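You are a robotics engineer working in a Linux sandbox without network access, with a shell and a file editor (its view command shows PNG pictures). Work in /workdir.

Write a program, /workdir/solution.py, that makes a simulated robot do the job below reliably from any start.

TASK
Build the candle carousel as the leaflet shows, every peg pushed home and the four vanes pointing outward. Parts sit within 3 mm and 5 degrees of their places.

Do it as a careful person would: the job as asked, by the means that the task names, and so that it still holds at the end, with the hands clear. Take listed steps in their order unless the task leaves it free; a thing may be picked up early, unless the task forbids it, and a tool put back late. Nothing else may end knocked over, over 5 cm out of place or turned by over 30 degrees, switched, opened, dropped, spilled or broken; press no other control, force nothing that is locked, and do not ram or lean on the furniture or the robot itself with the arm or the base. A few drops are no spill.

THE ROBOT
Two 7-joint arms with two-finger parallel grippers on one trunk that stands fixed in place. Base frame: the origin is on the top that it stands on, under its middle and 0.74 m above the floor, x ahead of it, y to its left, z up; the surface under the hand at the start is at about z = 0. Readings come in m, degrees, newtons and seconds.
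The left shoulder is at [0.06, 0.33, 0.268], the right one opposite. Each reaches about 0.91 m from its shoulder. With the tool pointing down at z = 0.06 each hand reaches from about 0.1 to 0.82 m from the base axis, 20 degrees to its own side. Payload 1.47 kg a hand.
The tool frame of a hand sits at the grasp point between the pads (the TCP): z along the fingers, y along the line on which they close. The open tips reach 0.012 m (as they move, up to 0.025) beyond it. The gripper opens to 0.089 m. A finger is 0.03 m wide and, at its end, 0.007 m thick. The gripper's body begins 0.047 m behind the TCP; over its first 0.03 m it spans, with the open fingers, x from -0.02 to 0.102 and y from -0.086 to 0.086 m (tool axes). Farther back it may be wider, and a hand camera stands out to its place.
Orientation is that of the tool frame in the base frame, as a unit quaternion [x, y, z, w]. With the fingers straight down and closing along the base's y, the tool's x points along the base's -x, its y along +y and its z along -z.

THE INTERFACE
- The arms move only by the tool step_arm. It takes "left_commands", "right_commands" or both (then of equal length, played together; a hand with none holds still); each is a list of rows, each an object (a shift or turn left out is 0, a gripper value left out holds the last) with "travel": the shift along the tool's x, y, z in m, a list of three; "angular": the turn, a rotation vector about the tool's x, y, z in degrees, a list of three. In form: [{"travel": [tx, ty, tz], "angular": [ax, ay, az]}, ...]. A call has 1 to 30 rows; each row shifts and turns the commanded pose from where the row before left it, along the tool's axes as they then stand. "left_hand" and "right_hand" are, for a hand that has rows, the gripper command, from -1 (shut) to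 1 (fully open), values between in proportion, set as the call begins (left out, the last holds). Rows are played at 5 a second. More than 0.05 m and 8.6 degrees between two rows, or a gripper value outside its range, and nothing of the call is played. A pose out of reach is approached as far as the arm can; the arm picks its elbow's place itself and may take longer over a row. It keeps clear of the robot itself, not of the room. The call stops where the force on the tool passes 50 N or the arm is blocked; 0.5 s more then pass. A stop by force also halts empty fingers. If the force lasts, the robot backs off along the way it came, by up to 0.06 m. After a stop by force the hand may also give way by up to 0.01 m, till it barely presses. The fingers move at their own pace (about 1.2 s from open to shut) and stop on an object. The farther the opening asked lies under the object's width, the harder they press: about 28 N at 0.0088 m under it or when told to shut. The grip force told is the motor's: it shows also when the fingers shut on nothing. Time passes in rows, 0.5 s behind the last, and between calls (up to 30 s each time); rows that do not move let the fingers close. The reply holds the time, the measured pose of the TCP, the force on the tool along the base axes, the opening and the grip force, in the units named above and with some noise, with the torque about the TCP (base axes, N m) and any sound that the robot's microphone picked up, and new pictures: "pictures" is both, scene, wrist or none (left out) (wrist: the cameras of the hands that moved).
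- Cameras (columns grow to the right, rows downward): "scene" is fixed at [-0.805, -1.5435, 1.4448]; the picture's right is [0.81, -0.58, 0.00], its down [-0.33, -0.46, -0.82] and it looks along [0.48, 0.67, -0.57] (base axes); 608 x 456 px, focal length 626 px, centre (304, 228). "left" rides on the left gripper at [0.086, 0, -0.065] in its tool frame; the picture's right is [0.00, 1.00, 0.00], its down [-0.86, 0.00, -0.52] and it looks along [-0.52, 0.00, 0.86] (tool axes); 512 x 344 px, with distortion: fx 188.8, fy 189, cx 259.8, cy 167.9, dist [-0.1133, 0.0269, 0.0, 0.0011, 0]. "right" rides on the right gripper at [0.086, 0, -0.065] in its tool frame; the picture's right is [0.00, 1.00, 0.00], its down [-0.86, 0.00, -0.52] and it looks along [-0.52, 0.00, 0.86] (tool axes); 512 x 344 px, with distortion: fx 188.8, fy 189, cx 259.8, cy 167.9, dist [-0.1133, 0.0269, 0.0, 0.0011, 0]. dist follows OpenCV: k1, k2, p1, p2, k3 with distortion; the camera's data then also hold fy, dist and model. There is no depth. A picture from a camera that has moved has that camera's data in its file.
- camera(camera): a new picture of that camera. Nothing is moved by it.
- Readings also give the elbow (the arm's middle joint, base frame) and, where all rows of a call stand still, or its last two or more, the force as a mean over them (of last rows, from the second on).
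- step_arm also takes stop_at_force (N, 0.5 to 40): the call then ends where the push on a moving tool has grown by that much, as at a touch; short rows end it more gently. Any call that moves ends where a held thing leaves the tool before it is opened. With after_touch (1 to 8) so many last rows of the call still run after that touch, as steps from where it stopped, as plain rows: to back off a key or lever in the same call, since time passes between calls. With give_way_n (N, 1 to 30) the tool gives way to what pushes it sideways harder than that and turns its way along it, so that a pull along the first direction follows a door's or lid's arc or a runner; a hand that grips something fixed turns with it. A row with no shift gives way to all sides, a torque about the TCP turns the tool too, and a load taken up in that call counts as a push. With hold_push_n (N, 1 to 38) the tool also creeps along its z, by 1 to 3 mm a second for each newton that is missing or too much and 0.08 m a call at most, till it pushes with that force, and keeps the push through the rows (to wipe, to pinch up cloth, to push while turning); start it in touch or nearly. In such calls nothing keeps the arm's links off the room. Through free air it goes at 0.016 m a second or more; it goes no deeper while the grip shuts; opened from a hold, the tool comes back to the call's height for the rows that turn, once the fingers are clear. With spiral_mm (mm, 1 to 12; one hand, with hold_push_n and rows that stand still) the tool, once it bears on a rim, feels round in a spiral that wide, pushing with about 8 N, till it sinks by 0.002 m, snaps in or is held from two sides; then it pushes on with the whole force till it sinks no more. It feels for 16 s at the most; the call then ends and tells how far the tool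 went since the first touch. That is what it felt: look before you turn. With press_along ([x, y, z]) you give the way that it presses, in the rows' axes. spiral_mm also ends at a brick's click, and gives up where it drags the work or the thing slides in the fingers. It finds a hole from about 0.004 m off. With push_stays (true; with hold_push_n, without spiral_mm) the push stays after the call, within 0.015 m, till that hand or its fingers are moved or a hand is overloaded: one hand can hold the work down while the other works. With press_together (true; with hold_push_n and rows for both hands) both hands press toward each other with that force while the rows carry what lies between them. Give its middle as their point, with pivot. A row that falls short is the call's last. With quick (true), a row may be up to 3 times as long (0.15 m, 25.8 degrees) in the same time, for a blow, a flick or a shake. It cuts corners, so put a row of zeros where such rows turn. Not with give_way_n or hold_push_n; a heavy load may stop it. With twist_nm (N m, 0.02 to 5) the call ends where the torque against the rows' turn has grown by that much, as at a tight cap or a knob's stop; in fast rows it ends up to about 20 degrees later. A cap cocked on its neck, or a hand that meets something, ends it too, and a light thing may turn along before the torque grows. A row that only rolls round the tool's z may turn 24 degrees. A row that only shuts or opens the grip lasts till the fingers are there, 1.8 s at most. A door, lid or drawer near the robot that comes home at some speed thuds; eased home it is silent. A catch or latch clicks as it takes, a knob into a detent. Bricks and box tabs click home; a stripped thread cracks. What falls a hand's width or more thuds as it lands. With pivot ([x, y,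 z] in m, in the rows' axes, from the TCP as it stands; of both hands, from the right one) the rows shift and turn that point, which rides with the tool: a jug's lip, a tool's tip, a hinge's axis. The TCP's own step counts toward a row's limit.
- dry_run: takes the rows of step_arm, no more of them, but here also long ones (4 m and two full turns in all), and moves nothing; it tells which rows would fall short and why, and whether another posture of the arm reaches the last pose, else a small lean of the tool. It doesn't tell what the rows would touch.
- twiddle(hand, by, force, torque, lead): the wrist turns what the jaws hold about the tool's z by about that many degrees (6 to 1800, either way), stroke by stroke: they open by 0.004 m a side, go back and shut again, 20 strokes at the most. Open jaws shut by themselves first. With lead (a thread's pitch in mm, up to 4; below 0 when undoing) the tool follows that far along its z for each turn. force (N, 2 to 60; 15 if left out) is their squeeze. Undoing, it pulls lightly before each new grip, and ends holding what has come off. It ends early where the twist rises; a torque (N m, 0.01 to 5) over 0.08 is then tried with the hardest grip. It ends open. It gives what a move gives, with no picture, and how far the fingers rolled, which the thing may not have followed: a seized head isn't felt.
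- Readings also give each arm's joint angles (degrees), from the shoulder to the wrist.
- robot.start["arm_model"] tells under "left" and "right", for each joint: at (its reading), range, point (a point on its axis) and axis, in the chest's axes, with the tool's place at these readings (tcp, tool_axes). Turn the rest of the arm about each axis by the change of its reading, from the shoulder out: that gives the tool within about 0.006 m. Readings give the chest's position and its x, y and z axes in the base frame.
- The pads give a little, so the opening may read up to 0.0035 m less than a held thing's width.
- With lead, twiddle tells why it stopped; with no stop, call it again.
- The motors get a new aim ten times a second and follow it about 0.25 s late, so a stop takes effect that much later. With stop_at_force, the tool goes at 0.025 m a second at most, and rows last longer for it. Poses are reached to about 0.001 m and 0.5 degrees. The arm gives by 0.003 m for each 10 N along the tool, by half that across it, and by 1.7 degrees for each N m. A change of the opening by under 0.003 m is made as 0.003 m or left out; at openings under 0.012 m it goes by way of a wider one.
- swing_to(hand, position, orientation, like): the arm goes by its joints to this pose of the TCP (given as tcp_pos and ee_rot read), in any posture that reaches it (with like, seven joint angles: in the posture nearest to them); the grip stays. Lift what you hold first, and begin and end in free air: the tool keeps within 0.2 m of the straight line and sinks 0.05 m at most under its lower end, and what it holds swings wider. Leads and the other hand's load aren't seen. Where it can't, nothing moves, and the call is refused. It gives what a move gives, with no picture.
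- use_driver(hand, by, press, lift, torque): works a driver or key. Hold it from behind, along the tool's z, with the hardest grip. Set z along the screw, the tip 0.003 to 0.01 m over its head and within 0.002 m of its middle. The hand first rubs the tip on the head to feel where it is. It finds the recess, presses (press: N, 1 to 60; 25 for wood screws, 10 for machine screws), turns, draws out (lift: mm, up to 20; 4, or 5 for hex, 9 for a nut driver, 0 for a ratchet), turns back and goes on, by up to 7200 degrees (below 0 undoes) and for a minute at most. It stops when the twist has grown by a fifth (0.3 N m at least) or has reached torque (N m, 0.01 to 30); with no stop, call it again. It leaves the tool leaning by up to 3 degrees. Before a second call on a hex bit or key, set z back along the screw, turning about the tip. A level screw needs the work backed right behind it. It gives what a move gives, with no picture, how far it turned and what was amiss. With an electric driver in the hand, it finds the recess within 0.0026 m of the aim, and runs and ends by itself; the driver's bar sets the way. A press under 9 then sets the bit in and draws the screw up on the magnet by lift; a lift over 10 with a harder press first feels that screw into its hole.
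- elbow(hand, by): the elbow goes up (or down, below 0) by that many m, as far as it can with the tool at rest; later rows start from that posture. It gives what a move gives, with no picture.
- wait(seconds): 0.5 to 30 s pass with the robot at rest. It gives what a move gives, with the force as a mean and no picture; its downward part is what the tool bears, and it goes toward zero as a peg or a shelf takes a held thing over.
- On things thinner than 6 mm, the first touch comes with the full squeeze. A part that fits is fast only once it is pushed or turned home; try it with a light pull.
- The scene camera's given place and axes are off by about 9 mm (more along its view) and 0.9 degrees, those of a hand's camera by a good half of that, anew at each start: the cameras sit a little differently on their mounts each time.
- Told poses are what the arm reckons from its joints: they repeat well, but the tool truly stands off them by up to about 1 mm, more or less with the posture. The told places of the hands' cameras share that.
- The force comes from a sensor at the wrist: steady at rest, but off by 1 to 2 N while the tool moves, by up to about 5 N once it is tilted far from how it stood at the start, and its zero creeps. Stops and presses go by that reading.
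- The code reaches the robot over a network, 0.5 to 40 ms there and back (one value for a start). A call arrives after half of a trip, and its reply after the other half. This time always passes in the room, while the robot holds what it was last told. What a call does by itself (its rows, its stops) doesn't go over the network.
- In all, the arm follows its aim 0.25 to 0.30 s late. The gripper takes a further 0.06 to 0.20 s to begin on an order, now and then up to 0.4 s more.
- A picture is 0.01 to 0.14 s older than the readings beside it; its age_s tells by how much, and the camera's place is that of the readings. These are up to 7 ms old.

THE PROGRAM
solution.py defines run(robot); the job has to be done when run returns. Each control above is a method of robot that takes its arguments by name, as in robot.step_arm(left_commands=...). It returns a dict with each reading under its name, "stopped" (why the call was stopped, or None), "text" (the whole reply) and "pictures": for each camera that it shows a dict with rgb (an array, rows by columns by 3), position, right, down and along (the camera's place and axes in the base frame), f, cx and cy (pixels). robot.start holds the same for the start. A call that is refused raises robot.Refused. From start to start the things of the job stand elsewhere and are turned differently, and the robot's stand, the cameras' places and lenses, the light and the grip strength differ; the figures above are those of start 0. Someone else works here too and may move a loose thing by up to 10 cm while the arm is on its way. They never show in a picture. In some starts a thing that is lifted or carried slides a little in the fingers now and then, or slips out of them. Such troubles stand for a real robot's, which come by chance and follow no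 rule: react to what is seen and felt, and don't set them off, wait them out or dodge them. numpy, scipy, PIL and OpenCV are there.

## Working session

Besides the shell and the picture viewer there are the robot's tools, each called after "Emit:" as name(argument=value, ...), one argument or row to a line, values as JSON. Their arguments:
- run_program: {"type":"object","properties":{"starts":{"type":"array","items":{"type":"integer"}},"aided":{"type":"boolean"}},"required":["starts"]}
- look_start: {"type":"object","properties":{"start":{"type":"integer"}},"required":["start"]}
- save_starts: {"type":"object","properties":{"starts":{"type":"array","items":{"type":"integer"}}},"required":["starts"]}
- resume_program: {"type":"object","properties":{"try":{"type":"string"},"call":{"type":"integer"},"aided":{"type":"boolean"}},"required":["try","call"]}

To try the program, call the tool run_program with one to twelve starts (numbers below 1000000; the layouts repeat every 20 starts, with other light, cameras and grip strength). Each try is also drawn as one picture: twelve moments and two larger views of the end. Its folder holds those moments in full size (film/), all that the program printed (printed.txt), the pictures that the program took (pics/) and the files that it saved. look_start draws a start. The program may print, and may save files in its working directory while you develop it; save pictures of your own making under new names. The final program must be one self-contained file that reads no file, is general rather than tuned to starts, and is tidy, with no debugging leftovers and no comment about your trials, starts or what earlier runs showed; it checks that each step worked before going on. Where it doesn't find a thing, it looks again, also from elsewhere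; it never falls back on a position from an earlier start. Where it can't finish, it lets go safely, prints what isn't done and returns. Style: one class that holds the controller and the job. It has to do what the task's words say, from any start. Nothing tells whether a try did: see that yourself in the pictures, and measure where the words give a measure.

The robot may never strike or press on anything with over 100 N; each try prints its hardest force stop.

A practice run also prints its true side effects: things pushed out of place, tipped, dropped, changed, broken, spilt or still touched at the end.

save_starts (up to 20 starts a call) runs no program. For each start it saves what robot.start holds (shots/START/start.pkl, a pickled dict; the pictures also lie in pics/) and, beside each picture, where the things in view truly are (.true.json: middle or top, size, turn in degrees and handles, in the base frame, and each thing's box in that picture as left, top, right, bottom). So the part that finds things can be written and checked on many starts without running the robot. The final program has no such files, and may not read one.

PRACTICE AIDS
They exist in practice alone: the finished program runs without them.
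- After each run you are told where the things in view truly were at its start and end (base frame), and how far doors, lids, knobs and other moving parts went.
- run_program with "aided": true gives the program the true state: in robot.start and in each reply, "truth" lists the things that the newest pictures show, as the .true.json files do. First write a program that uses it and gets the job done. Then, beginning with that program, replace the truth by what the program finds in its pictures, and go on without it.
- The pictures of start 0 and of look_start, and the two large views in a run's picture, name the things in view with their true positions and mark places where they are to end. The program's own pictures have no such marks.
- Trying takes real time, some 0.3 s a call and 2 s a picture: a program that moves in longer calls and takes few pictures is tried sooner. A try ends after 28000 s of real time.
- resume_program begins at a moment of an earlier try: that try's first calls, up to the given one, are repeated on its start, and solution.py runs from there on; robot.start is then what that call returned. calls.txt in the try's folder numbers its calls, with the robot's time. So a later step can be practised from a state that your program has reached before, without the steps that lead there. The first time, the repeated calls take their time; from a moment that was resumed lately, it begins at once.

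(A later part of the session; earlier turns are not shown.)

```bash
cd /workdir && sed -n 1,420p src/g_job.py
```

```text
# ------------------------------------------------------------------ the job

Setback = RuntimeError
MOST_SETBACKS = 25
MOST_TRUINGS = 3
# Camera places (x, y to the hand's own side) and yaws from which the whole board is seen.
SURVEY = [(230, 170, 0), (300, 0, 90), (330, 200, 180), (330, 230, 270)]
SECOND_SURVEY = [(200, 60, 45), (300, 150, 135), (380, 100, 215), (230, 260, 290)]


class CarouselBuilder:
    """Controls the two arms and builds the carousel."""

    def __init__(self, robot):
        self.robot = robot
        self.hands = [Record(name=name, side=side, shoulder=np.array([60, 330 * side, 268]), mount=MOUNT,
                             offset=np.eye(4), load=None, grasp=None, tries=0, calibrated=False)
                      for name, side in (("left", 1), ("right", -1))]
        self.things, self.prospects = [], {}
        self.surveys = self.setbacks = self.truings = 0
        self.random = np.random.default_rng(0)
        self.note(robot.start)

    # -------------------------------------------------------------- moving

    def note(self, reply):
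        for hand in self.hands:
            if hand.name + "_tcp_pos" in reply:
                hand.told = shift(*1000 * np.array(reply[hand.name + "_tcp_pos"]))
                hand.told[:3, :3] = Rotation.from_quat(reply[hand.name + "_ee_rot"]).as_matrix()
                hand.pose = hand.told @ hand.offset
                hand.force = np.array(reply.get(hand.name + "_mean force", reply[hand.name + "_ft_force"]), float)
                hand.opening = 1000 * reply[hand.name + "_gripper_width"]
                hand.roll = reply[hand.name + "_joint angles"][6]

    def other(self, hand):
        return self.hands[hand is self.hands[0]]

    @staticmethod
    def rows(hand, poses):
        told = [hand.told] + [pose @ inverse(hand.offset) for pose in poses]
        twists = [to_twist(inverse(a) @ b) for a, b in zip(told, told[1:])]
        return [{"travel": (twist[:3] / 1000).tolist(), "angular": twist[3:].tolist()} for twist in twists]

    def play(self, hand, poses, rest=1, **options):
        """Takes the tool through poses and lets it rest for some rows."""
        rows = self.rows(hand, poses) + [{"travel": [0, 0, 0]}] * rest
        for first in range(0, len(rows), 30):
            reply = self.robot.step_arm(**{hand.name + "_commands": rows[first:first + 30]}, **options)
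            self.note(reply)
            if reply["stopped"]:
                raise Setback(f"the {hand.name} hand was stopped: {reply['stopped']}")
        if hand.load and hand.opening < hand.grasp.width / 2 - 1:
            raise Setback(f"the {hand.load.kind.name} has left the fingers")
        return reply

    def follow(self, hand, poses, **options):
        self.play(hand, poses, **options)
        if (apart(hand.pose, poses[-1]) > (8, 4)).any():
            raise Setback(f"the {hand.name} hand fell short of its aim")

    def glide(self, hand, goal, pitch=20, **options):
        self.follow(hand, line(hand.pose, goal, pitch, 6), **options)

    def settle(self, hand, goal, tip=np.zeros(3)):
        """Brings the tool to a pose as exactly as the arm can, above all a point that rides with it.

        The arm moves by whole millimetres, so a point close under the tool is aimed more finely by tilting.
        """
        if (apart(hand.pose, goal) > (2, 0.6)).any():
            self.glide(hand, goal, 10, rest=2)
        for _ in range(7):
            miss, lever = carry(goal, tip) - carry(hand.pose, tip), hand.pose[:3, :3] @ tip
            if max(np.hypot(*miss[:2]), abs(miss[2])) > 0.7:
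                step = shift(*0.7 * miss) @ hand.pose
            elif np.hypot(*miss[:2]) > 0.22 and -70 < lever[2] < -20:
                tilt = np.degrees(np.cross(Z, miss) / lever[2])
                step = hand.pose @ turn(tilt @ hand.pose[:3, :3], 0.7)
            else:
                break
            self.play(hand, [step], rest=2)

    def grip(self, hand, opening):
        self.play(hand, [], **{hand.name + "_hand": float(np.clip(2 * opening / WIDE_OPEN - 1, -1, 1))})

    def other_hand_things(self, hand):
        """The other hand and its load, as things that stand in the room."""
        other = self.other(hand)
        solids = hand_solids(other.opening, BODY) + ([(other.load.model, other.load.pose)] if other.load else [])
        return [Record(model=shape, pose=other.pose @ pose, held=False) for shape, pose in solids]

    def obstacles(self, hand=None, but=None):
        """What a hand has to keep clear of; without a hand, what stands on the table."""
        things = self.things + (self.other_hand_things(hand) if hand else [])
        return [(STAND, np.eye(4))] + [(BEYOND, board.pose) for board in self.all("board")] + \
               [(thing.model, thing.pose) for thing in things if thing is not but]

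    def route(self, hand, goal, obstacles, opening, load=None):
        """Legs up, across and down to a goal, at the lowest height that clears everything; or None."""
        points = np.vstack(hand_points(round(opening)) + ((carry(load.pose, load.model.points[::4]),) if load else ()))
        for height in np.arange(max(hand.pose[2, 3], goal[2, 3], 0 if load else 250), 480, 25):
            start, end = (shift(z=height - pose[2, 3]) @ pose for pose in (hand.pose, goal))
            if room(obstacles, [start] + sweep(hand, start, end, 20, 10), points) > 18:
                return (start, end, goal) if room(obstacles, line(end, goal, 15, 10), points) > 0.8 else None
        return None

    def reaches(self, hand, corners, *more, alone=False):
        """Whether the arm can follow a route and go on through more poses; alone, if the other arm made way."""
        if corners is None:
            return False
        poses = [corners[0], *sweep(hand, *corners[:2], 200, 35), corners[2], *more]
        text = self.robot.dry_run(**{hand.name + "_commands": self.rows(hand, poses)})["text"]
        return "every row is in reach" in text or alone and "the other arm" in text

    def travel(self, hand, goal):
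        corners = self.route(hand, goal, self.obstacles(hand), hand.opening, hand.load)
        if corners is None:
            raise Setback(f"the {hand.name} hand has no free way")
        start, end, goal = corners
        if apart(hand.pose, start)[0] > 3:
            self.glide(hand, start, 30)
        self.follow(hand, sweep(hand, hand.pose, end, 36 if hand.load else 46, 8))
        if apart(hand.pose, goal)[0] > 1:
            self.glide(hand, goal, 30)

    def park(self, hand):
        """Takes a hand out of the other's way; one with a load stays over the table."""
        x, y = (300, 340) if hand.load else (230, 440)
        goal = shift(x, y * hand.side, 390) @ turn("z", 130 * hand.side) @ DOWN
        if apart(hand.pose, goal)[0] > 20:
            self.travel(hand, goal)

    # -------------------------------------------------------------- looking

    def look(self, hand):
        """A picture from a hand's camera.  Its told place also tells the tool's pose better than the joints do."""
        picture = self.play(hand, [], pictures="wrist")["pictures"][hand.name]
        camera = shift(*1000 * np.array(picture["position"]))
        camera[:3, :3] = np.array([picture["right"], picture["down"], picture["along"]]).T
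        hand.pose = rigid(camera) @ inverse(MOUNT)
        hand.offset = inverse(hand.told) @ hand.pose
        lens = (picture["f"], picture["fy"], picture["cx"], picture["cy"], *picture["dist"])
        return make_view(picture["rgb"], lens, hand.pose, hand, hand.opening)

    def look_open(self, hand):
        """A picture with the fingers out of the way, where there is room for that."""
        if crowding(self.obstacles(hand), [hand.pose], WIDE_OPEN, 6) is not None:
            self.grip(hand, WIDE_OPEN)
        return self.look(hand)

    def all(self, name):
        return [thing for thing in self.things if thing.kind.name == name]

    def survey(self):
        """Looks over the whole board with the free hands and brings every thing's pose up to date."""
        views = []
        for hand in self.hands:
            if not hand.load:
                self.park(self.other(hand))
                for x, y, yaw in (SURVEY, SECOND_SURVEY)[self.surveys % 2]:
                    camera = shift(x, y * hand.side, 355) @ turn("z", yaw * hand.side) @ turn("y", 15) @ DOWN
                    self.travel(hand, camera @ shift(*-MOUNT[:3, 3]))
                    views.append(self.look_open(hand) if hand.opening < 80 else self.look(hand))
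        self.surveys += 1
        self.find_board_and_base(views)
        self.find_parts(views)

    def find_board_and_base(self, views):
        """Finds the two large things and calibrates the cameras on them."""
        parts = [thing for thing in self.things if thing.kind.name in ORDER]
        mounts = [free_mount(hand) for hand in self.hands if not hand.calibrated]
        kind = KINDS["board"]
        for pose in [board.pose for board in self.all("board")] + sum(guesses(views, [], kind, (320, 0), 130), [])[:3]:
            board = make_thing(kind, pose)
            for slot in mounts:
                slot.holder.mount = MOUNT
            fit(views, [board] + parts, [free(board, kind.spread)] + mounts, (14, 10, 7, 5, 3, 2) if mounts else (7, 4, 2))
            if board.score > 0.5:
                break
        else:
            raise Setback("the board is not in sight")
        former, kind = self.all("base"), KINDS["base"]
        base = former and try_pose(views, [board] + parts, kind, former[0].pose)
        if not convincing(base):
            base = search(views, [board], kind, board.pose[:3, 3], np.array([200, 350]))
        if not convincing(base):
            raise Setback("the base is not in sight")
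        if former:
            base.pose = min((base.pose @ half for half in turns("z", 0, 180)), key=lambda pose: apart(pose, former[0].pose)[1])
        for part in parts:
            if part.home:
                part.pose = base.pose @ inverse(former[0].pose) @ part.pose
        self.things = [board, base] + parts
        fit(views, self.things, [free(board, board.kind.spread), free(base, kind.spread, riders=self.mounted())]
            + mounts + [free_view(view) for view in views], (3, 2, 1.5))
        base.surveyed = base.pose
        for hand in self.hands:
            hand.calibrated = True

    def find_parts(self, views):
        """Keeps the parts that are where they were, and looks for the rest: in their seats and racks, then everywhere."""
        for thing in self.things[2:]:
            others = [other for other in self.things if other is not thing]
            some = best_views(views, others, thing, 4)
            again = try_pose(some, others, thing.kind, thing.pose, (4, 2.5, 1.5), thing.kind.near)
            if convincing(again):
                thing.pose = again.pose
            elif again.shown > 25 or not thing.home:
                self.things = others
        board = self.things[0]
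        for kind in (KINDS[name] for name in ("candle", "vane", "spindle", "pillar")):
            for pose in [board.pose @ rack for rack in kind.racks] + [seat.pose for seat in self.free_seats(kind)]:
                if self.missing(kind):
                    some = best_views(views, self.things, make_thing(kind, pose), 4)
                    self.admit(try_pose(some, self.things, kind, pose, (3, 2, 1.5), (1, 1, 1, 2, 2, 3)))
        for kind in (KINDS[name] for name in ("hub", "yoke", "spindle", "vane", "pillar", "candle")):
            while self.missing(kind) and self.admit(search(
                    views, self.things, kind, board.pose[:3, 3] - (80, 0, 0), np.array([240, 420]))):
                pass
        for name in ORDER:
            for thing in self.all(name):
                thing.home = self.is_seated(thing)
        for hub in self.mounted("hub") if self.mounted("vane") else ():
            blades = [carry(inverse(hub.pose) @ vane.pose, vane.model.middle) for vane in self.mounted("vane")]
            hub.pose = hub.pose @ turn("z", np.mean([wrap(heading(blade), 90) for blade in blades]))

    def missing(self, kind):
        held = [hand for hand in self.hands if hand.load and hand.load.kind is kind]
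        return len(self.all(kind.name)) + len(held) < kind.count

    def admit(self, thing):
        """Adds a find to the things if the pictures bear it out and nothing else is in its place."""
        if not convincing(thing):
            return False
        middle = carry(thing.pose, thing.model.middle)
        if any(np.linalg.norm(carry(twin.pose, twin.model.middle) - middle) < 6 for twin in self.all(thing.kind.name)):
            return False
        self.things.append(thing)
        return True

    def sight_load(self, hand, view):
        """Measures how a part sits in the fingers: as it was gripped, unless it is seen to have slid down or swung."""
        load, site = hand.load, carry(hand.gripped, hand.site)
        downward = turn("y", heading(-hand.pose[2, 2::-2]))

        def attempt(pose, slide=0, swing=0, spread=(0.8, 0.5, 6, 1, 6, 1), reaches=(7, 4, 2.5, 1.5)):
            moved = shift(*site + slide * downward[:3, 2]) @ turn("y", swing) @ shift(*-site) @ pose
            trial = make_thing(load.kind, moved, True)
            fit([view], self.things + [trial], [free(trial, spread, site, hand.gripped, axes=downward)], reaches)
            weigh([view], self.things, trial)
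            return trial

        def worth(trial):
            return trial.score * min(trial.colour, 0.75)

        steady = attempt(hand.gripped, spread=(0.5, 0.3, 0.7, 0.4, 0.5, 0.5), reaches=(3, 2, 1.5))
        best = attempt(hand.gripped)
        if not convincing(best):
            best = max((attempt(hand.gripped, slide, swing) for slide in (0, 15) for swing in (-45, -22, 0, 22, 45)), key=worth)
        for _ in range(4):
            rival = max((attempt(best.pose, *move) for move in ((-6, 0), (7, 0), (0, -10), (0, 10))), key=worth)
            if worth(rival) < worth(best) + 0.025:
                break
            best = rival
        if convincing(steady) and worth(steady) > worth(best) - 0.06:
            load.pose = steady.pose
        elif convincing(best):
            load.pose = hand.gripped = best.pose
        else:
            raise Setback(f"the {load.kind.name} is not seen in the fingers")

    def sight_carousel(self, view, extra=()):
        """Measures where the base, the spindle and the rotor stand for one picture."""
        base, scene, mounted = self.things[1], self.things + list(extra), self.mounted()
        tower = [(thing, inverse(base.pose) @ thing.pose) for thing in mounted if thing.kind.name != "candle"]
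        fit([view], scene, [free(base, (4, 4, 1, 0.3, 0.3, 2), prior=base.surveyed, riders=self.mounted("candle"))],
            (6, 4, 2.5, 1.5))
        if base.shown > 60 and base.score < 0.4:
            raise Setback("the base is not where it was")
        for thing, place in tower:
            thing.pose = base.pose @ place
        for spindle in self.mounted("spindle"):
            self.sight_seated(view, scene, spindle)
        for hub in self.mounted("hub"):
            seat = self.nearest_seat(hub.kind, hub.pose)
            fit([view], scene, [free(hub, hub.kind.play, prior=seat.pose, riders=self.mounted("vane"))], (8, 5, 3, 2, 1.5))

    def sight_seated(self, view, scene, thing):
        seat = self.nearest_seat(thing.kind, thing.pose)
        fit([view], scene, [free(thing, thing.kind.play, seat.foot, seat.pose)], (8, 5, 3, 2, 1.5))

    # -------------------------------------------------------------- seats

    def mounted(self, *names):
        return [thing for thing in self.things if thing.home and thing.kind.name in (names or ORDER)]

    def seats(self, kind):
        """A kind's seats: on the base, or on the mounted hub for vanes."""
        parents = self.mounted("hub") if kind.name == "vane" else self.all("base")
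        return [Record(pose=parent.pose @ seat, foot=carry(parent.pose, seat[:3, 3])) for parent in parents for seat in kind.seats]

    def free_seats(self, kind):
        taken = [self.nearest_seat(kind, thing.pose) for thing in self.all(kind.name) if thing.home]
        return [seat for seat in self.seats(kind) if all(np.linalg.norm(seat.foot - other.foot) > 1 for other in taken)]

    def nearest_seat(self, kind, pose):
        options = [Record(pose=seat.pose @ symmetry, foot=seat.foot) for seat in self.seats(kind) for symmetry in kind.symmetries]
        return min(options, key=lambda seat: np.linalg.norm((seat.pose - pose) * (30, 30, 30, 1)), default=None)

    def is_seated(self, thing):
        seat = self.nearest_seat(thing.kind, thing.pose)
        if seat is None:
            return False
        error = to_twist(shift(*-seat.foot) @ thing.pose @ inverse(seat.pose) @ shift(*seat.foot))
        sway = 3 + 0.04 * thing.kind.seats[0][2, 3]
        return np.hypot(*error[:2]) < sway and abs(error[2]) < 2.5 and lean(inverse(seat.pose) @ thing.pose) < 8

    def undone(self):
        """The steps that are still open, in the leaflet's order."""
        return [name for name in ORDER if sum(thing.home for thing in self.all(name)) < KINDS[name].count]

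    # -------------------------------------------------------------- planning

    def whim(self):
        """A little chance in the costs after setbacks, so that a new try differs from the last."""
        return self.random.random() * min(self.setbacks, 6)

    def plan_seating(self, hand, load, grasp, but=None):
        """The best tool pose for setting a held part into a free seat, or None."""
        kind, obstacles, options = load.kind, self.obstacles(but=but), []
        if grasp.handovers:
            return None
        seats = self.free_seats(kind)
        waiting = [thing.pose[:2, 3] for thing in self.all("vane") if not thing.home and thing is not but]
        hindrances = [sum(100 * np.exp(-np.linalg.norm(carry(seat.pose, kind.model.middle)[:2] - place) / 60)
                          for place in waiting) for seat in seats]
        for seat, hindrance in zip(seats, hindrances):
            poses = seat.pose @ kind.symmetries @ inverse(load.pose)
            if kind.name == "vane":
                costs = strain(hand, poses) + hindrance - min(hindrances)
            else:
                outward = (seat.foot - self.things[1].pose[:3, 3]) * (1, 1, 0)
                costs = strain(hand, poses) - 3 * poses[:, :3, 0] @ outward / max(np.linalg.norm(outward), 20)
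            options += [Record(pose=pose, cost=cost + self.whim()) for pose, cost in zip(poses, costs) if pose[2, 2] < -0.15]

        def has_room(option):
            hover = shift(z=kind.entry + kind.hover) @ option.pose
            way = withdrawal(option.pose) + line(option.pose, hover, 15, 10) + [hover @ shift(y=kind.aside)]
            return crowding(obstacles, way, grasp.width + 8, -1.5)

        def in_reach(option):
            hover = shift(z=kind.entry + kind.hover) @ option.pose
            corners = self.route(hand, hover @ shift(y=kind.aside), obstacles, grasp.width, load)
            return 0 if self.reaches(hand, corners, hover, option.pose, backed(option.pose), alone=True) else None

        return cheapest(options, has_room, in_reach, patience=250)

    def plan_taking_over(self, giver, load, grasp, *tests, but=None):
        """The other hand's best grasp on a held part, with its pose in the giver's frame; or None."""
        solids = hand_solids(grasp.width + 8, BODY)
        grasps = [other for other in load.kind.grasps if other.handovers == max(grasp.handovers - 1, 0)]
        options = [Record(hand=self.other(giver), grasp=other, pose=pose, cost=HANDOVER_COST + other.cost
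                          + least_prospect(other) + (max(lean(pose) - 90, 0) / 30) ** 2 + self.whim())
                   for other, poses in grasp_options(load, grasps) for pose in poses if lean(pose) > 60]
        return cheapest(options, lambda option: grasp_cost(solids, load.model, load.pose, option),
                        lambda option: self.prospect(option, load.kind, but), *tests, patience=3000 if tests else 100)

    def prospect(self, option, kind, but):
        """How much more than its least prospect it costs to go on from a grasp to a seat; None if there is no way."""
        hand, grasp = option.hand, option.grasp
        if (hand.name, id(grasp)) not in self.prospects:
            load = make_thing(kind, inverse(grasp.pose), True)
            plan = self.plan_taking_over(hand, load, grasp, but=but) if grasp.handovers else \
                self.plan_seating(hand, load, grasp, but)
            self.prospects[hand.name, id(grasp)] = plan and max(plan.cost + 3 - least_prospect(grasp), 0)
        return self.prospects[hand.name, id(grasp)]

    def plan_pick(self, kind):
        """The best hand and grasp for the next step.  Parts near the carousel go first, before it hems them in."""
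        loose = [thing for thing in self.all(kind.name) if not thing.home]
        loose.sort(key=lambda thing: apart(thing.pose, self.things[1].pose)[0] + 10 * self.whim())
        return next(filter(None, map(self.plan_grasp, loose)), None)

    def plan_grasp(self, thing):
        """The best hand and grasp for a loose part, or None."""
        kind, options, obstacles = thing.kind, [], self.obstacles(but=thing)
        self.prospects = {}
        floor = carry(thing.pose, thing.model.points)[:, 2].min()
        for grasp, poses in grasp_options(thing, kind.grasps, floor):
            poses = poses[poses[:, 2, 2] < -0.35]
            for hand in self.hands if len(poses) else ():
                options += [Record(hand=hand, thing=thing, grasp=grasp, pose=pose,
                                   cost=grasp.cost + least_prospect(grasp) + cost + self.whim())
                            for pose, cost in zip(poses, strain(hand, poses))]

        def in_reach(option):
            corners = self.route(option.hand, backed(option.pose), self.obstacles(), option.opening)
            return 0 if self.reaches(option.hand, corners, option.pose, shift(z=BACK) @ option.pose) else None

        return cheapest(options, lambda option: grasp_cost(obstacles, kind.model, thing.pose, option),
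                        lambda option: self.prospect(option, kind, thing), in_reach, patience=6000)

    def plan_meeting(self, giver, taking):
        """The giver's pose at which both arms can hand a part over."""
        taker, options = self.other(giver), []
        across = unit(taking.pose[:3, 2] - Z) * giver.side
        frame = np.eye(4)
        frame[:3, 1] = across
        frame[:3, 2] = -unit(np.cross(across, np.cross(taking.pose[:3, 2] + Z + 0.01 * X, across)))
        frame[:3, 0] = np.cross(frame[:3, 1], frame[:3, 2])
        for x, height, yaw, spin in itertools.product((330, 400), (330, 390), (-25, 0, 25), range(-180, 180, 20)):
            pose = shift(x, 0, height) @ turn("z", yaw) @ turn("y", spin) @ inverse(frame)
            cost = strain(giver, pose[None])[0] + strain(taker, (pose @ taking.pose)[None])[0]
            options.append(Record(pose=pose, cost=cost + self.whim()))
        obstacles = self.obstacles()

        def has_room(option):
            poses = withdrawal(option.pose) + withdrawal(option.pose @ taking.pose)
```

```bash
cd /workdir && sed -n 420,700p src/g_job.py
```

```text
            poses = withdrawal(option.pose) + withdrawal(option.pose @ taking.pose)
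            load = carry(giver.load.pose, giver.load.model.points[::4])
            return crowding(obstacles, poses, WIDE_OPEN, 20) if room(obstacles, [option.pose], load) > 20 else None

        def in_reach(option):
            meet = option.pose @ taking.pose
            corners = self.route(giver, option.pose, obstacles, giver.opening, giver.load)
            return 0 if self.reaches(giver, corners, backed(option.pose)) and \
                self.reaches(taker, self.route(taker, backed(meet), obstacles, taking.opening), meet, alone=True) else None

        return cheapest(options, has_room, in_reach, patience=500)

    # -------------------------------------------------------------- handling

    def take(self, hand, thing, plan, others):
        """Looks at a part from close by, closes the hand on it and checks the grip."""
        hold = inverse(thing.pose) @ plan.pose
        self.grip(hand, plan.opening)
        self.travel(hand, backed(plan.pose))
        for _ in range(3):
            view = self.look_open(hand)
            seen = try_pose([view], others, thing.kind, thing.pose, (8, 5, 3, 2, 1.5), thing.kind.near)
            twin = among_twins([view], others, seen)
            if convincing(twin) and twin.score > seen.score + 0.08 and apart(twin.pose, thing.pose)[1] > 12:
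                thing.pose = twin.pose
                raise Setback(f"the {thing.kind.name} lies otherwise than it seemed")
            if not convincing(seen):
                raise Setback(f"the {thing.kind.name} is not where it was")
            thing.pose, before = seen.pose, plan.pose
            plan.pose = thing.pose @ hold
            if (apart(before, plan.pose) < (5, 4)).all():
                break
            self.glide(hand, backed(plan.pose))
        self.grip(hand, plan.opening)
        self.glide(hand, backed(plan.pose, 20), stop_at_force=8)
        self.settle(hand, backed(plan.pose, 20))
        self.glide(hand, plan.pose, 3, stop_at_force=6)
        self.settle(hand, plan.pose)
        self.grip(hand, 0)
        if not -4 < hand.opening - plan.grasp.width < 2.5:
            found = hand.opening
            self.grip(hand, plan.opening)
            self.glide(hand, backed(hand.pose))
            raise Setback(f"the fingers closed to {found:.1f} mm on the {thing.kind.name}")
        hand.gripped = from_twist(to_twist(inverse(hand.pose) @ plan.pose) * (1, 0, 1, 0, 1, 0)) @ inverse(hold)
        hand.load, hand.grasp, hand.tries = make_thing(thing.kind, hand.gripped, True), plan.grasp, 0
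        hand.site = carry(hold @ inverse(plan.grasp.pose), plan.grasp.site)

    def let_go(self, hand):
        """Opens the fingers a little and draws the hand back; gives the part as it was left."""
        thing = make_thing(hand.load.kind, hand.pose @ hand.load.pose)
        hand.load = None
        self.grip(hand, max(hand.grasp.width + 9, 13))
        self.glide(hand, backed(hand.pose), 8)
        return thing

    def pick(self, kind):
        for hand in self.hands:
            self.park(hand)
        plan = self.plan_pick(kind)
        if plan is None:
            raise Setback(f"no {kind.name} is in sight that a hand can take")
        hand, others = plan.hand, [thing for thing in self.things if thing is not plan.thing]
        self.take(hand, plan.thing, plan, others)
        self.things = others
        self.glide(hand, shift(z=20) @ hand.pose, 4)
        self.glide(hand, shift(z=BACK - 20) @ hand.pose, 12)

    def hand_over(self, giver, taking):
        taker = self.other(giver)
        meeting = self.plan_meeting(giver, taking)
        if meeting is None:
            raise Setback(f"the hands cannot meet over the {giver.load.kind.name}")
        self.travel(giver, meeting.pose)
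        self.sight_load(giver, self.look(giver))

        def in_reach(option):
            meet = giver.pose @ option.pose
            return 0 if self.reaches(taker, self.route(taker, backed(meet), self.obstacles(taker), option.opening), meet) else None

        taking = self.plan_taking_over(giver, giver.load, giver.grasp, in_reach)
        if taking is None:
            raise Setback(f"the {taker.name} hand cannot take the {giver.load.kind.name} over")
        taking.pose = giver.pose @ taking.pose
        thing = make_thing(giver.load.kind, giver.pose @ giver.load.pose)
        self.take(taker, thing, taking, self.things + self.other_hand_things(taker)[:-1])
        self.let_go(giver)
        self.park(giver)

    def feed(self, hand, goal, entry, radius, to_bottom):
        """Lowers a held part by feel till it is well engaged; where it bears on a rim, pecks round in a ring.

        The camera errs mostly along its line of sight, so the height of the first touch tells where to centre the ring.
        """
        lowest = carry(goal @ hand.load.pose, hand.load.model.points)
        tip = carry(inverse(goal), lowest[lowest[:, 2] < lowest[:, 2].min() + 0.7].mean(0))
        sight = goal[:3, :3] @ (hand.mount[:3, 3] - tip)
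        angles = sorted(np.linspace(0, 360, round(10 * radius), endpoint=False), key=lambda angle: abs(wrap(angle, 180)))
        pecks = [np.zeros(3)] + [carry(turn("z", heading(sight) + angle), radius * X) for angle in angles]
        height, centre = entry + 1.5, None
        while pecks:
            self.settle(hand, shift(*pecks.pop(0) + height * Z) @ goal, tip)
            zero, push, side = hand.force, np.zeros(3), 0
            while height > (-4 if to_bottom else 0) and push[2] < min((1.2 if height > entry - 2 else 3) + side, 6):
                step = 1 if min(abs(height - entry), height) < 2.6 else 2
                self.play(hand, [shift(*np.clip(0.2 * push[:2], -0.6, 0.6) * (side > 1), -step) @ hand.pose], rest=2)
                push, height = hand.force - zero, (carry(hand.pose, tip) - carry(goal, tip))[2]
                side = np.hypot(*push[:2])
            if height < min(entry - 3, 11):
                self.play(hand, [shift(z=max(push[2] - 1, 0) / 3) @ hand.pose])
                return push[2] > 2 or not to_bottom
            if centre is None and abs(height - entry) < 3 and side < 1:
                centre = (height - entry + 0.2) * sight * (1, 1, 0) / max(sight[2], 60)
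                pecks = [centre + peck for peck in [np.zeros(3)] + pecks if np.linalg.norm(centre + peck) > 0.3]
            self.play(hand, [shift(z=2 + push[2] / 3) @ hand.pose])
            height += 2
        return False

    def seat(self, hand, plan):
        """Lines a held part up with its seat by sight, lowers it in by feel and checks that it is home."""
        load, kind = hand.load, hand.load.kind
        target, lift = plan.pose @ load.pose, shift(z=kind.entry + kind.hover)
        self.travel(hand, lift @ plan.pose @ shift(y=kind.aside))
        for radius in (0.6, 1.2, 1.9):
            for _ in range(3):
                view = self.look(hand)
                self.sight_load(hand, view)
                self.sight_carousel(view, [load])
                seat = self.nearest_seat(kind, target)
                target, goal = seat.pose, seat.pose @ inverse(load.pose)
                if (apart(hand.pose, lift @ goal @ shift(y=kind.aside)) < (3, 1.5)).all():
                    break
                self.glide(hand, lift @ goal @ shift(y=kind.aside), 10)
            stages = [(goal, kind.entry, radius, True)]
            if kind.name in ("yoke", "hub"):
                tip = carry(self.all("spindle")[0].pose, (0, 0, 180))
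                threaded = shift(*(tip - seat.foot)[:2], kind.entry - 8) @ goal
                stages = [(threaded, 8, radius, False), (goal, kind.entry - 10, radius, True)]
                self.glide(hand, shift(z=8 + kind.hover) @ threaded, 10)
            if all(self.feed(hand, *stage) for stage in stages):
                break
            self.glide(hand, shift(z=(lift @ goal - hand.pose)[2, 3]) @ hand.pose, 4)
            self.glide(hand, lift @ goal @ shift(y=kind.aside), 10)
        else:
            raise Setback(f"the {kind.name} does not go into its seat")
        thing = self.let_go(hand)
        self.things.append(thing)
        view = self.look_open(hand)
        self.sight_carousel(view)
        seat = self.nearest_seat(kind, target)
        fit([view], self.things, [free(thing, (1, 1, 5, 4, 4, 10), seat.foot, seat.pose)], (8, 5, 3, 2, 1.5))
        weigh([view], self.things[:-1], thing)
        thing.home = convincing(thing) and self.is_seated(thing)
        if not thing.home:
            raise Setback(f"the {kind.name} is not home")
        self.sight_seated(view, self.things, thing)

    def set_down(self, hand):
        """Puts a held part on a free spot of the felt, well away from the carousel."""
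        load, (board, base), obstacles, options = hand.load, self.things[:2], self.obstacles(), []
        points = np.vstack(hand_points(hand.grasp.width + 9) + (carry(load.pose, load.model.points[::4]),))
        for x, y, yaw in itertools.product(range(-120, 121, 30), range(-300, 301, 30), range(0, 360, 45)):
            pose = board.pose @ shift(x, y) @ turn("z", yaw) @ DOWN
            pose = shift(z=FELT_LEVEL + 16 - carry(pose, points)[:, 2].min()) @ pose
            cost = strain(hand, pose[None])[0] + (x / 80) ** 2 + (y / 250) ** 2 + 600 / apart(footprint(pose), base.pose)[0]
            options.append(Record(pose=pose, cost=cost + self.whim()))

        def has_room(option):
            return 0 if room(obstacles, [option.pose, shift(z=BACK) @ option.pose], points) > 15.5 else None

        def in_reach(option):
            corners = self.route(hand, shift(z=BACK) @ option.pose, obstacles, hand.opening, load)
            return 0 if self.reaches(hand, corners, option.pose) else None

        plan = cheapest(options, has_room, in_reach)
        if plan is None:
            raise Setback(f"there is no room to put the {load.kind.name} down")
        self.travel(hand, shift(z=BACK) @ plan.pose)
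        with contextlib.suppress(Setback):
            self.glide(hand, plan.pose, 5, stop_at_force=4)
            self.feed(hand, shift(z=-16) @ plan.pose, 8, 0, True)
        self.let_go(hand)

    def deliver(self, hand):
        """Takes a held part one step nearer to its seat.  After some failures it is put down, to be taken anew."""
        name, self.prospects = hand.load.kind.name, {}
        self.park(self.other(hand))
        hand.tries += 1
        if hand.tries <= 3 and self.undone()[0] == name:
            self.sight_load(hand, self.look(hand))
            seating = self.plan_seating(hand, hand.load, hand.grasp)
            if seating:
                return self.seat(hand, seating)
            taking = self.plan_taking_over(hand, hand.load, hand.grasp)
            if taking:
                return self.hand_over(hand, taking)
        self.set_down(hand)
        raise Setback(f"the {name} had to be put down")

    def true_rotor(self):
        """Moves the hub back if the rotor has turned or the tower leans; tells whether that was needed."""
        hub = self.all("hub")[0]
        correction = footprint(self.nearest_seat(hub.kind, hub.pose).pose) @ inverse(footprint(hub.pose))
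        blades = [carry(vane.pose, vane.model.middle) for vane in self.all("vane")]
        if np.linalg.norm(carry(correction, blades) - blades, axis=1).max() < 2 or self.truings == MOST_TRUINGS:
            return False
        self.truings += 1
        for hand in self.hands:
            self.park(hand)
        hub.home = False
        plan = self.plan_grasp(hub)
        hub.home = True
        if plan is None or plan.grasp.handovers:
            return False
        self.take(plan.hand, hub, plan, [thing for thing in self.things if thing is not hub])
        try:
            goal = correction @ plan.hand.pose
            self.follow(plan.hand, line(plan.hand.pose, goal, 1, 1))
            self.settle(plan.hand, goal)
        finally:
            self.let_go(plan.hand)
        return True

    # -------------------------------------------------------------- the whole job

    def recover(self):
        """Finds out what the hands still hold, and takes them clear: empty ones back the way they came."""
        for hand in self.hands:
            if hand.load and hand.opening < hand.grasp.width / 2 - 1:
                hand.load = None
        for hand in sorted(self.hands, key=lambda hand: bool(hand.load)):
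            tips = hand_points(round(hand.opening))[0]
            if not hand.load and room(self.obstacles(hand), [hand.pose], tips) < 25:
                self.play(hand, line(hand.pose, backed(hand.pose), 10, 6))
            if hand.pose[2, 3] < 260:
                self.play(hand, line(hand.pose, shift(z=260 - hand.pose[2, 3]) @ hand.pose, 12, 6))

    def attempt(self):
        """Looks at how things stand and does what is open; tells whether there was nothing left to do."""
        self.recover()
        self.survey()
        if not self.undone():
            return not self.true_rotor()
        while self.undone():
            holder = next((hand for hand in self.hands if hand.load), None)
            if holder:
                self.deliver(holder)
            else:
                self.pick(KINDS[self.undone()[0]])
        return False

    def build(self):
        troubles, done = (Setback, self.robot.Refused, np.linalg.LinAlgError), False
        while not done and self.setbacks < MOST_SETBACKS:
            try:
                done = self.attempt()
            except troubles as why:
                print(f"Setback: {why}.")
                self.setbacks += 1
        for hand in self.hands:
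            with contextlib.suppress(*troubles):
                self.recover()
                if hand.load:
                    self.set_down(hand)
                self.park(hand)
        print("Not done: " + ", ".join(self.undone()) + "." if self.undone() else "The carousel is built.")


def run(robot):
    CarouselBuilder(robot).build()
```

```bash
cd /workdir && cat src/c_parts.py src/f_plan.py
```

```text
# ------------------------------------------------------------------ the kit

SOCKETS = [(-50, 0), (50, 0)]
CUPS = [(x, y) for x in (-43.8, 43.8) for y in (-52.1, 52.1)]
VANE_RACK = [(-75 + 60 * k, -183) for k in range(4)]
CANDLE_RACK = [(-60, 140 + 45 * k) for k in range(4)]
PILLAR_RACK = [(25, 215), (25, 270)]
SPINDLE_RACK = (30, 140)
FELT_LEVEL, BASE_LEVEL = 12.0, 16.0

BOARD = model(
    block((-150, 150), (-330, 330), (0, 11.95), WOOD), block((-142.5, 142.5), (-322.5, 322.5), (11.9, 12), FELT),
    block((-95.2, 125.3), (-209.2, -171.2), (12, 27), WOOD), *[square_hole(3.5, 27, at) for at in VANE_RACK],
    block((-75.1, -45.1), (120.2, 295.3), (12, 24), WOOD), *[round_hole(7.3, 24, at) for at in CANDLE_RACK],
    block((10, 40), (195.3, 290.3), (12, 27), WOOD), *[round_hole(4.3, 27, at) for at in PILLAR_RACK],
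    disc(20, 12, 27.2, WOOD, SPINDLE_RACK), round_hole(2.8, 27.2, SPINDLE_RACK))
BASE = model(
    turned([(86, 2.5), (86, 10), (82, 16.1)], BROWN), disc(9, 16.1, 28, BRASS), round_hole(2.7, 28),
    *[disc(12, 16.1, 31, GREEN, at) + round_hole(4.1, 31, at) for at in SOCKETS],
    *[turned([(13.8, 16.1), (13.8, 19.7), (10.1, 19.7), (10.1, 30.6)], BRASS, at) + round_hole(7.1, 30.6, at)
      for at in CUPS])
SPINDLE = model(
    turned([(1.2, 0), (2, 1.5), (2, 16)], STEEL), disc(29, 16, 21, WOOD),
    turned([(3.9, 21), (3.9, 154.8), (2.3, 154.8), (2.3, 178.5), (1.2, 180)], BRASS),
    *[turned([(7.7, 26), (0.5, 60.3)], GREEN, carry(turn("z", angle), (19, 0, 0))[:2]) for angle in (30, 150, 270)])
PILLAR_HALF = [(2.8, 0), (3.9, 1.5), (3.9, 14), (8, 14), (8, 25.3), (5.6, 29.5), (7.7, 33), (5.8, 37), (7.5, 55)]
PILLAR = model(turned(PILLAR_HALF + [(7.9, 69)] + [(r, 138 - z) for r, z in PILLAR_HALF[::-1]], WOOD))
YOKE = model(block((-64, 64), (-12, 12), (0, 16), GREEN),
             *[round_hole(4.2, z, (x, 0)) for x in (-50, 0, 50) for z in (0, 16)])
CANDLE = model(turned([(6.1, 0), (7.15, 1.1), (7.15, 66.7), (0.8, 75)], WAX))
HUB = model(disc(28.5, 0, 20, RED), round_hole(2.4, 0), round_hole(2.4, 20),
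            *[square_hole(3.5, 20, at) for at in ((18, 0), (0, 18), (-18, 0), (0, -18))])
BLADE_HALF = [(30.5, 8.0), (81, 22.6), (86.6, 20.9), (91, 9.7), (93, 0)]
BLADE_FRAME = shift(z=5.7) @ turn("x", 27)
BLADE = carry(BLADE_FRAME, [(x, side * y, z) for x, y in BLADE_HALF for side in (-1, 1) for z in (-0.7, 0.7)])
VANE = model(block((-5, 30.5), (-6, 6), (0, 11.4), WOOD), block((-3.4, 3.4), (-3.4, 3.4), (-14, 0), WOOD),
             [Record(corners=np.unique(BLADE, axis=0), stuff=WOOD)])


# ------------------------------------------------------------------ the robot and its surroundings

DOWN = np.diag([-1.0, 1.0, -1.0, 1.0])
MOUNT = shift(86, 0, -65) @ turn("y", -31.13) @ turn("z", 90)
MOUNT_SPREAD = (5, 5, 12, 0.7, 0.7, 0.7)
ARM_SPREAD = (0.5, 0.5, 0.5, 0.1, 0.1, 0.1)
WIDE_OPEN = 89.0

# Boxes round a finger (from its tip) and round the rest of the hand, each with the pitch of its test points.
FINGER_BOXES = [((-15.5, 15.5), (0, 8), (-18, 0), 3), ((-15.5, 15.5), (0, 14), (-48, -18), 5),
                ((-19, 19), (3, 25), (-62, -36), 8), ((-19, 19), (15, 42), (-80, -46), 8)]
BODY_BOXES = [((-25, 25), (-52, 52), (-64, -47), 9), ((-38, 38), (-54, 54), (-150, -64), 13),
              ((70, 104), (-15, 15), (-90, -47), 9), ((35, 95), (-15, 15), (-125, -75), 15),
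              ((-55, -35), (-18, 18), (-120, -85), 15), ((-48, 48), (-48, 48), (-290, -150), 24)]
FINGER = model(*[block(*box[:3], HAND) for box in FINGER_BOXES])
BODY = model(*[block(*box[:3], HAND) for box in BODY_BOXES])
PALM = model(block((-38, 38), (-60, 60), (-120, -47), HAND))


def leaning(xs, ys, low, top, slope):
    """A block whose top is shifted along x."""
    return [Record(stuff=UNKNOWN, corners=np.array(
        [(x + slope * (z - low), y, z) for x, y, z in itertools.product(xs, ys, (low, top))], float))]


# The table, the mast and the arms' feet; and, in the board's frame, the room left for what stands behind it.
STAND = model(block((-150, 900), (-700, 700), (-40, 0), UNKNOWN), disc(55, 0, 75, UNKNOWN),
              block((-120, 75), (-32, 32), (70, 118), UNKNOWN), leaning((-25, 25), (-25, 25), 110, 800, -0.24),
              disc(66, 0, 300, UNKNOWN, (60, 330)), disc(66, 0, 300, UNKNOWN, (60, -330)))
BEYOND = model(leaning((155, 400), (-450, 80), 0, 275, 0.36), leaning((180, 400), (80, 400), 0, 110, 0.36))


def finger_reach(opening):
    """How far the fingertips stand beyond the TCP."""
    return 25.0 - 13.0 * (max(opening, 0) / WIDE_OPEN) ** 2.3


def finger_poses(opening):
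    tip = shift(0, opening / 2, finger_reach(opening))
    return [tip, turn("z", 180) @ tip]


def hand_solids(opening, body=PALM):
    return [(FINGER, pose) for pose in finger_poses(opening)] + [(body, np.eye(4))]


def shell(boxes):
    """Grids of points on the faces of boxes."""
    points = []
    for *sides, pitch in boxes:
        grid = np.array(list(itertools.product(*[np.linspace(a, b, int(np.ceil((b - a) / pitch)) + 1) for a, b in sides])))
        points.append(grid[(grid[..., None] == np.array(sides)).any((1, 2))])
    return np.vstack(points)


TIP_POINTS, LINK_POINTS, BODY_POINTS = shell(FINGER_BOXES[:2]), shell(FINGER_BOXES[2:]), shell(BODY_BOXES)


@functools.lru_cache
def hand_points(opening):
    """Test points on the fingertips, and on the rest of the hand."""
    poses = finger_poses(opening)
    return (np.vstack([carry(pose, TIP_POINTS) for pose in poses]),
            np.vstack([carry(pose, LINK_POINTS) for pose in poses] + [BODY_POINTS]))


@functools.lru_cache
def hand_corners(opening):
    points = np.vstack(hand_points(opening))
    return points[ConvexHull(points).vertices]


# ------------------------------------------------------------------ kinds of part

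def about(height, poses):
    """Turns about a point on the z axis."""
    return [shift(z=height) @ pose @ shift(z=-height) for pose in poses]


def resting(shape, attitude):
    """A model in an attitude with its middle over the origin and its foot on z = 0."""
    x, y, _ = carry(attitude, shape.middle)
    return shift(-x, -y, -carry(attitude, shape.points)[:, 2].min()) @ attitude


def grips(site, closing, width, cost=0.0, depths=(4,), final=(1, -1), handovers=1):
    """Grasps of a site from all sides.  The site lies a depth up the pads, at their middle or near a corner.

    A grasp from above with the hand one of the final ways round can set the part into its seat;
    the other grasps are some handovers away from that.
    """
    closing, found = np.asarray(closing, float), []
    first = unit(np.cross(closing, np.cross(X if abs(closing[2]) > 0.99 else -Z, closing)))
    places = [(depth, 0) for depth in depths] + [(depths[-1], -10), (depths[-1], 10)]
    for angle, flip, (rank, (depth, aside)) in itertools.product(range(0, 360, 15), (1, -1), enumerate(places)):
        pose = shift(*site)
        along = carry(turn(closing, angle), first)
        pose[:3, :3] = np.c_[np.cross(flip * closing, along), flip * closing, along]
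        found.append(Record(pose=pose @ shift(-aside, 0, depth - finger_reach(width)), width=width,
                            site=np.array(site), cost=cost + 1.5 * min(rank, 2),
                            handovers=0 if flip in final and along[2] < -0.2 else handovers))
    return found


def make_kind(name, shape, stuff, attitudes, twins=(), count=1, grasps=(), seats=(), racks=(), folds=1, reversible=False,
              entry=14, hover=12, aside=0, play=(0.3, 0.3, 0.3, 1, 1, 1), cell=3, yaw_step=15, levels=(0, 6, 12, 20, 28),
              spread=(8, 8, 5, 10, 10, 15)):
    """What is known of a kind of part.

    attitudes: how it can lie; twins: turns that leave it looking much the same; folds, reversible: its symmetry;
    entry: how far over its seat it begins to engage; hover, aside: where the camera sees it and its seat;
    play: how it can move when seated; the rest steers the search for it.
    """
    rests = [resting(shape, attitude) for attitude in attitudes]
    ceiling = min(max(carry(rest, shape.points)[:, 2].max() for rest in rests) + levels[-1] + 2 * cell, 150)
    symmetries = [spin @ flip for spin in turns("z", *np.arange(folds) * 360 / folds)
                  for flip in about(shape.middle[2], turns("x", 0, 180))[:1 + reversible]]
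    return Record(name=name, model=shape, stuff=stuff, rests=rests, twins=list(twins),
                  count=count, grasps=grasps, seats=seats, racks=racks, folds=folds, reversible=reversible,
                  symmetries=np.array(symmetries), entry=entry, hover=hover, aside=aside, play=play, cell=cell,
                  yaw_step=yaw_step, levels=levels, spread=spread, ceiling=ceiling,
                  near=np.array(spread) * (0.5, 0.5, 0.4, 0.2, 0.2, 0.33))


ROUND = 24
KINDS = {kind.name: kind for kind in (
    make_kind("board", BOARD, FELT, turns("y", 0), cell=6, yaw_step=3, levels=(0,), spread=(20, 20, 0.01, 0.01, 0.01, 5)),
    make_kind("base", BASE, BROWN, turns("y", 0), turns("z", -8, 8), cell=4, yaw_step=5, levels=(14.5,),
              spread=(20, 20, 1, 0.5, 0.5, 10)),
    make_kind("spindle", SPINDLE, GREEN, turns("y", 0, 99.6), turns("z", 30, 60, 90), folds=ROUND, entry=12,
              grasps=grips((0, 0, 143), Y, 7.8, depths=(9, 4)) + grips((0, 0, 95), Y, 7.8, 3, depths=(9, 4)),
              seats=[shift(z=16)], racks=[shift(*SPINDLE_RACK, FELT_LEVEL) @ turn("z", -90)], play=(0.4, 0.4, 0.3, 4, 4, 20)),
    make_kind("pillar", PILLAR, WOOD, turns("y", 0, 78, 90), count=2, folds=ROUND, reversible=True, yaw_step=10,
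              grasps=grips((0, 0, 108), Y, 16, depths=(15, 4)) + grips((0, 0, 69), Y, 16, 4),
              seats=[shift(*at, 17) for at in SOCKETS], racks=[shift(*at, FELT_LEVEL + 1) for at in PILLAR_RACK]),
    make_kind("yoke", YOKE, GREEN, turns("y", 0, 12, 90) + turns("x", 90), about(8, turns("x", 45, 90)), folds=2, reversible=True,
              yaw_step=10, entry=55, aside=30, seats=[shift(z=141)],
              grasps=grips((0, 0, 8), Y, 24) + grips((44, 0, 8), Y, 24, final=()) + grips((44, 0, 8), Z, 16, final=())),
    make_kind("candle", CANDLE, WAX, turns("y", 0, 75, 90, 105), about(37.5, turns("x", 180)), count=4, folds=ROUND, entry=15,
              grasps=grips((0, 0, 56), Y, 14, depths=(8, 4)) + grips((0, 0, 14), Y, 14, final=()),
              seats=[shift(*at, 16) for at in CUPS], racks=[shift(*at, FELT_LEVEL) for at in CANDLE_RACK]),
    make_kind("hub", HUB, RED, turns("y", 0, 90), about(10, turns("z", 15, 30, 45, 60, 75) + turns("x", 180)), folds=4, entry=25,
              hover=38, seats=[shift(z=171) @ turn("z", 45)], play=(4, 4, 0.5, 1, 1, 10),
              grasps=[grasp for spin in turns("z", 0, 22.5, 45, 67.5) for grasp in grips((0, 0, 10), spin[:3, 1], 57, depths=(5,))
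                      + grips(17 * spin[:3, 0] + 10 * Z, Z, 20, depths=(8,), final=())]),
    make_kind("vane", VANE, WOOD, [pitch @ roll for pitch in turns("y", -12, 0, 12) for roll in turns("x", *range(0, 360, 30))],
              about(5.7, turns("x", *range(30, 360, 30))), count=4, entry=14, spread=(8, 8, 5, 20, 20, 15), play=(0.4, 0.4, 0.6, 1.5, 3, 3),
              seats=[spin @ shift(18, 0, 20) for spin in turns("z", 0, 90, 180, 270)],
              racks=[shift(*at, 28.3) @ turn("z", -90) @ turn("y", 3) for at in VANE_RACK],
              grasps=grips((11, 0, 5.6), Y, 12, depths=(3.5, 1), final=(1,), handovers=2)
              + grips((21, 0, 5.6), Z, 11.2, depths=(3, 0), final=(), handovers=2)
              + grips(carry(BLADE_FRAME, (72, -11, 0)), BLADE_FRAME[:3, 2], 1.6, final=())
              + grips(carry(BLADE_FRAME, (72, 11, 0)), BLADE_FRAME[:3, 2], 1.6, final=())
              + grips((0, 0, -8), X, 6.6, 2, final=()) + grips((0, 0, -8), Y, 6.6, 2, final=())))}
ORDER = ("spindle", "pillar", "yoke", "candle", "hub", "vane")


# ------------------------------------------------------------------ planning

BACK = 60.0
WRIST_LENGTH = 270.0
HANDOVER_COST = 20.0


def bearings(hand, poses):
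    """For tool poses: their tilt vectors, the yaw at which the wrist is centred, and the wrist's turn from there."""
    along = poses[:, :3, 2]
    tilts = unit(np.cross(-Z, along)) * np.degrees(np.arccos(np.clip(-along[:, 2:], -1, 1)))
    level = Rotation.from_rotvec(-tilts, degrees=True).apply(poses[:, :3, 0])
    centre = heading((poses[:, :3, 3] - WRIST_LENGTH * along - hand.shoulder).T) + 180 - 9 * hand.side
    return tilts, centre, wrap(heading(-level.T) - centre)


def strain(hand, poses):
    """How awkward tool poses are for an arm: tilted, at the end of the wrist's turn, too near or too far."""
    tilts, _, twist = bearings(hand, poses)
    reach = np.linalg.norm((poses[:, :3, 3] - WRIST_LENGTH * poses[:, :3, 2] - hand.shoulder)[:, :2], axis=1)
    return (np.linalg.norm(tilts, axis=1) / 20) ** 2 + (np.abs(twist) / 150) ** 2 + (np.maximum(np.abs(twist) - 135, 0) / 8) ** 2 \
        + (np.maximum(210 - reach, 0) / 18) ** 2 + (np.maximum(reach - 420, 0) / 70) ** 2


def line(start, goal, pitch, angle):
    """Poses along the straight way to a goal, at most a pitch and an angle apart."""
    count = int(max(apart(start, goal) / (pitch, angle))) + 1
    twist = to_twist(inverse(start) @ goal)
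    return [start @ from_twist(twist * (k + 1) / count) for k in range(count)]


def sweep(hand, start, goal, pitch, angle):
    """Like line, from the hand's present attitude, but turning the way round that the wrist can."""
    tilts, centre, twist = bearings(hand, np.array([start, goal]))
    if min(abs(twist[0]), abs(hand.roll)) > 125 and twist[0] * hand.roll * hand.side < 0:
        twist[0] -= 360 * np.sign(twist[0])
    a, b = np.c_[[start[:3, 3], goal[:3, 3]], tilts, centre + twist]
    count = int(max(np.linalg.norm((b - a)[:3]) / pitch, (np.linalg.norm((b - a)[3:6]) + abs(b[6] - a[6])) / angle)) + 1
    return [from_twist(way[:6]) @ turn("z", way[6]) @ DOWN for way in np.linspace(a, b, count + 1)[1:]]


def backed(pose, distance=BACK):
    return pose @ shift(z=-distance)


def withdrawal(pose):
    return [backed(pose, distance) for distance in (0, 12, 26, 42, BACK)]


def room(obstacles, poses, points):
    """Least distance between obstacles and points that ride through poses."""
    spots = np.vstack([carry(pose, points) for pose in poses])
    low, high = spots.min(0) - 30, spots.max(0) + 30
    least = 30.0
    for shape, pose in obstacles:
        middle = carry(pose, shape.middle)
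        if np.linalg.norm(middle - middle.clip(low, high)) < shape.radius:
            least = min(least, clearance(shape, pose, spots).min())
    return least


def crowding(obstacles, poses, opening, least=0.8):
    """Cost of the hand's nearness to obstacles at poses, or None where it would touch them."""
    tips, body = hand_points(opening)
    gap = room(obstacles, poses, tips)
    space = room(obstacles, poses, body) if gap > least else 0
    return 8 * np.exp(-gap / 2.5) + 12 * np.exp((4 - space) / 6) if space > 2 else None


def grasp_cost(obstacles, shape, pose, option):
    """Cost of closing on a part at option.pose, or None where there is no room; sets option.opening."""
    width = option.grasp.width
    if room([(shape, pose)], [option.pose], hand_points(width + 3)[0]) < 1 or crowding(obstacles, [option.pose], width) is None:
        return None
    for extra, cost in ((18, 0), (12, 2), (8, 5)):
        option.opening = max(width + extra, 13)
        way = withdrawal(option.pose)
        crowded = crowding(obstacles, way, option.opening)
        if crowded is not None and crowding([(shape, pose)], way, option.opening) is not None:
            return cost + crowded
    return None


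def grasp_options(thing, grasps, floor=-np.inf):
    """All tool poses for grasps of a thing, but those that take the hand under a floor level."""
    pose = thing.pose
    if thing.kind.folds == ROUND:
        pose = pose @ turn("z", heading(pose[2, :3] if 20 < lean(pose) < 160 else pose[0, :3]))
    for grasp in grasps:
        poses = pose @ thing.kind.symmetries @ grasp.pose
        lowest = (poses[:, 2, :3] @ hand_corners(grasp.width + 8).T).min(1) + poses[:, 2, 3]
        yield grasp, poses[lowest > floor]


def least_prospect(grasp):
    """The least that it can cost to go on from a grasp to a seat."""
    return (HANDOVER_COST + 6) * grasp.handovers or (lean(grasp.pose @ DOWN) / 20) ** 2


def cheapest(options, *tests, patience=4000):
    """An option of about the least cost.  Each test adds to the cost or rules it out, and is run only when needed."""
    heap = [(option.cost, k, 0) for k, option in enumerate(options)]
    heapq.heapify(heap)
    while heap and patience > 0:
        _, k, passed = heapq.heappop(heap)
        if passed == len(tests):
            return options[k]
        extra = tests[passed](options[k])
        if extra is None:
            patience -= 5 ** passed
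        else:
            options[k].cost += extra
            heapq.heappush(heap, (options[k].cost - 1.5 * (passed + 1), k, passed + 1))
    return None
```

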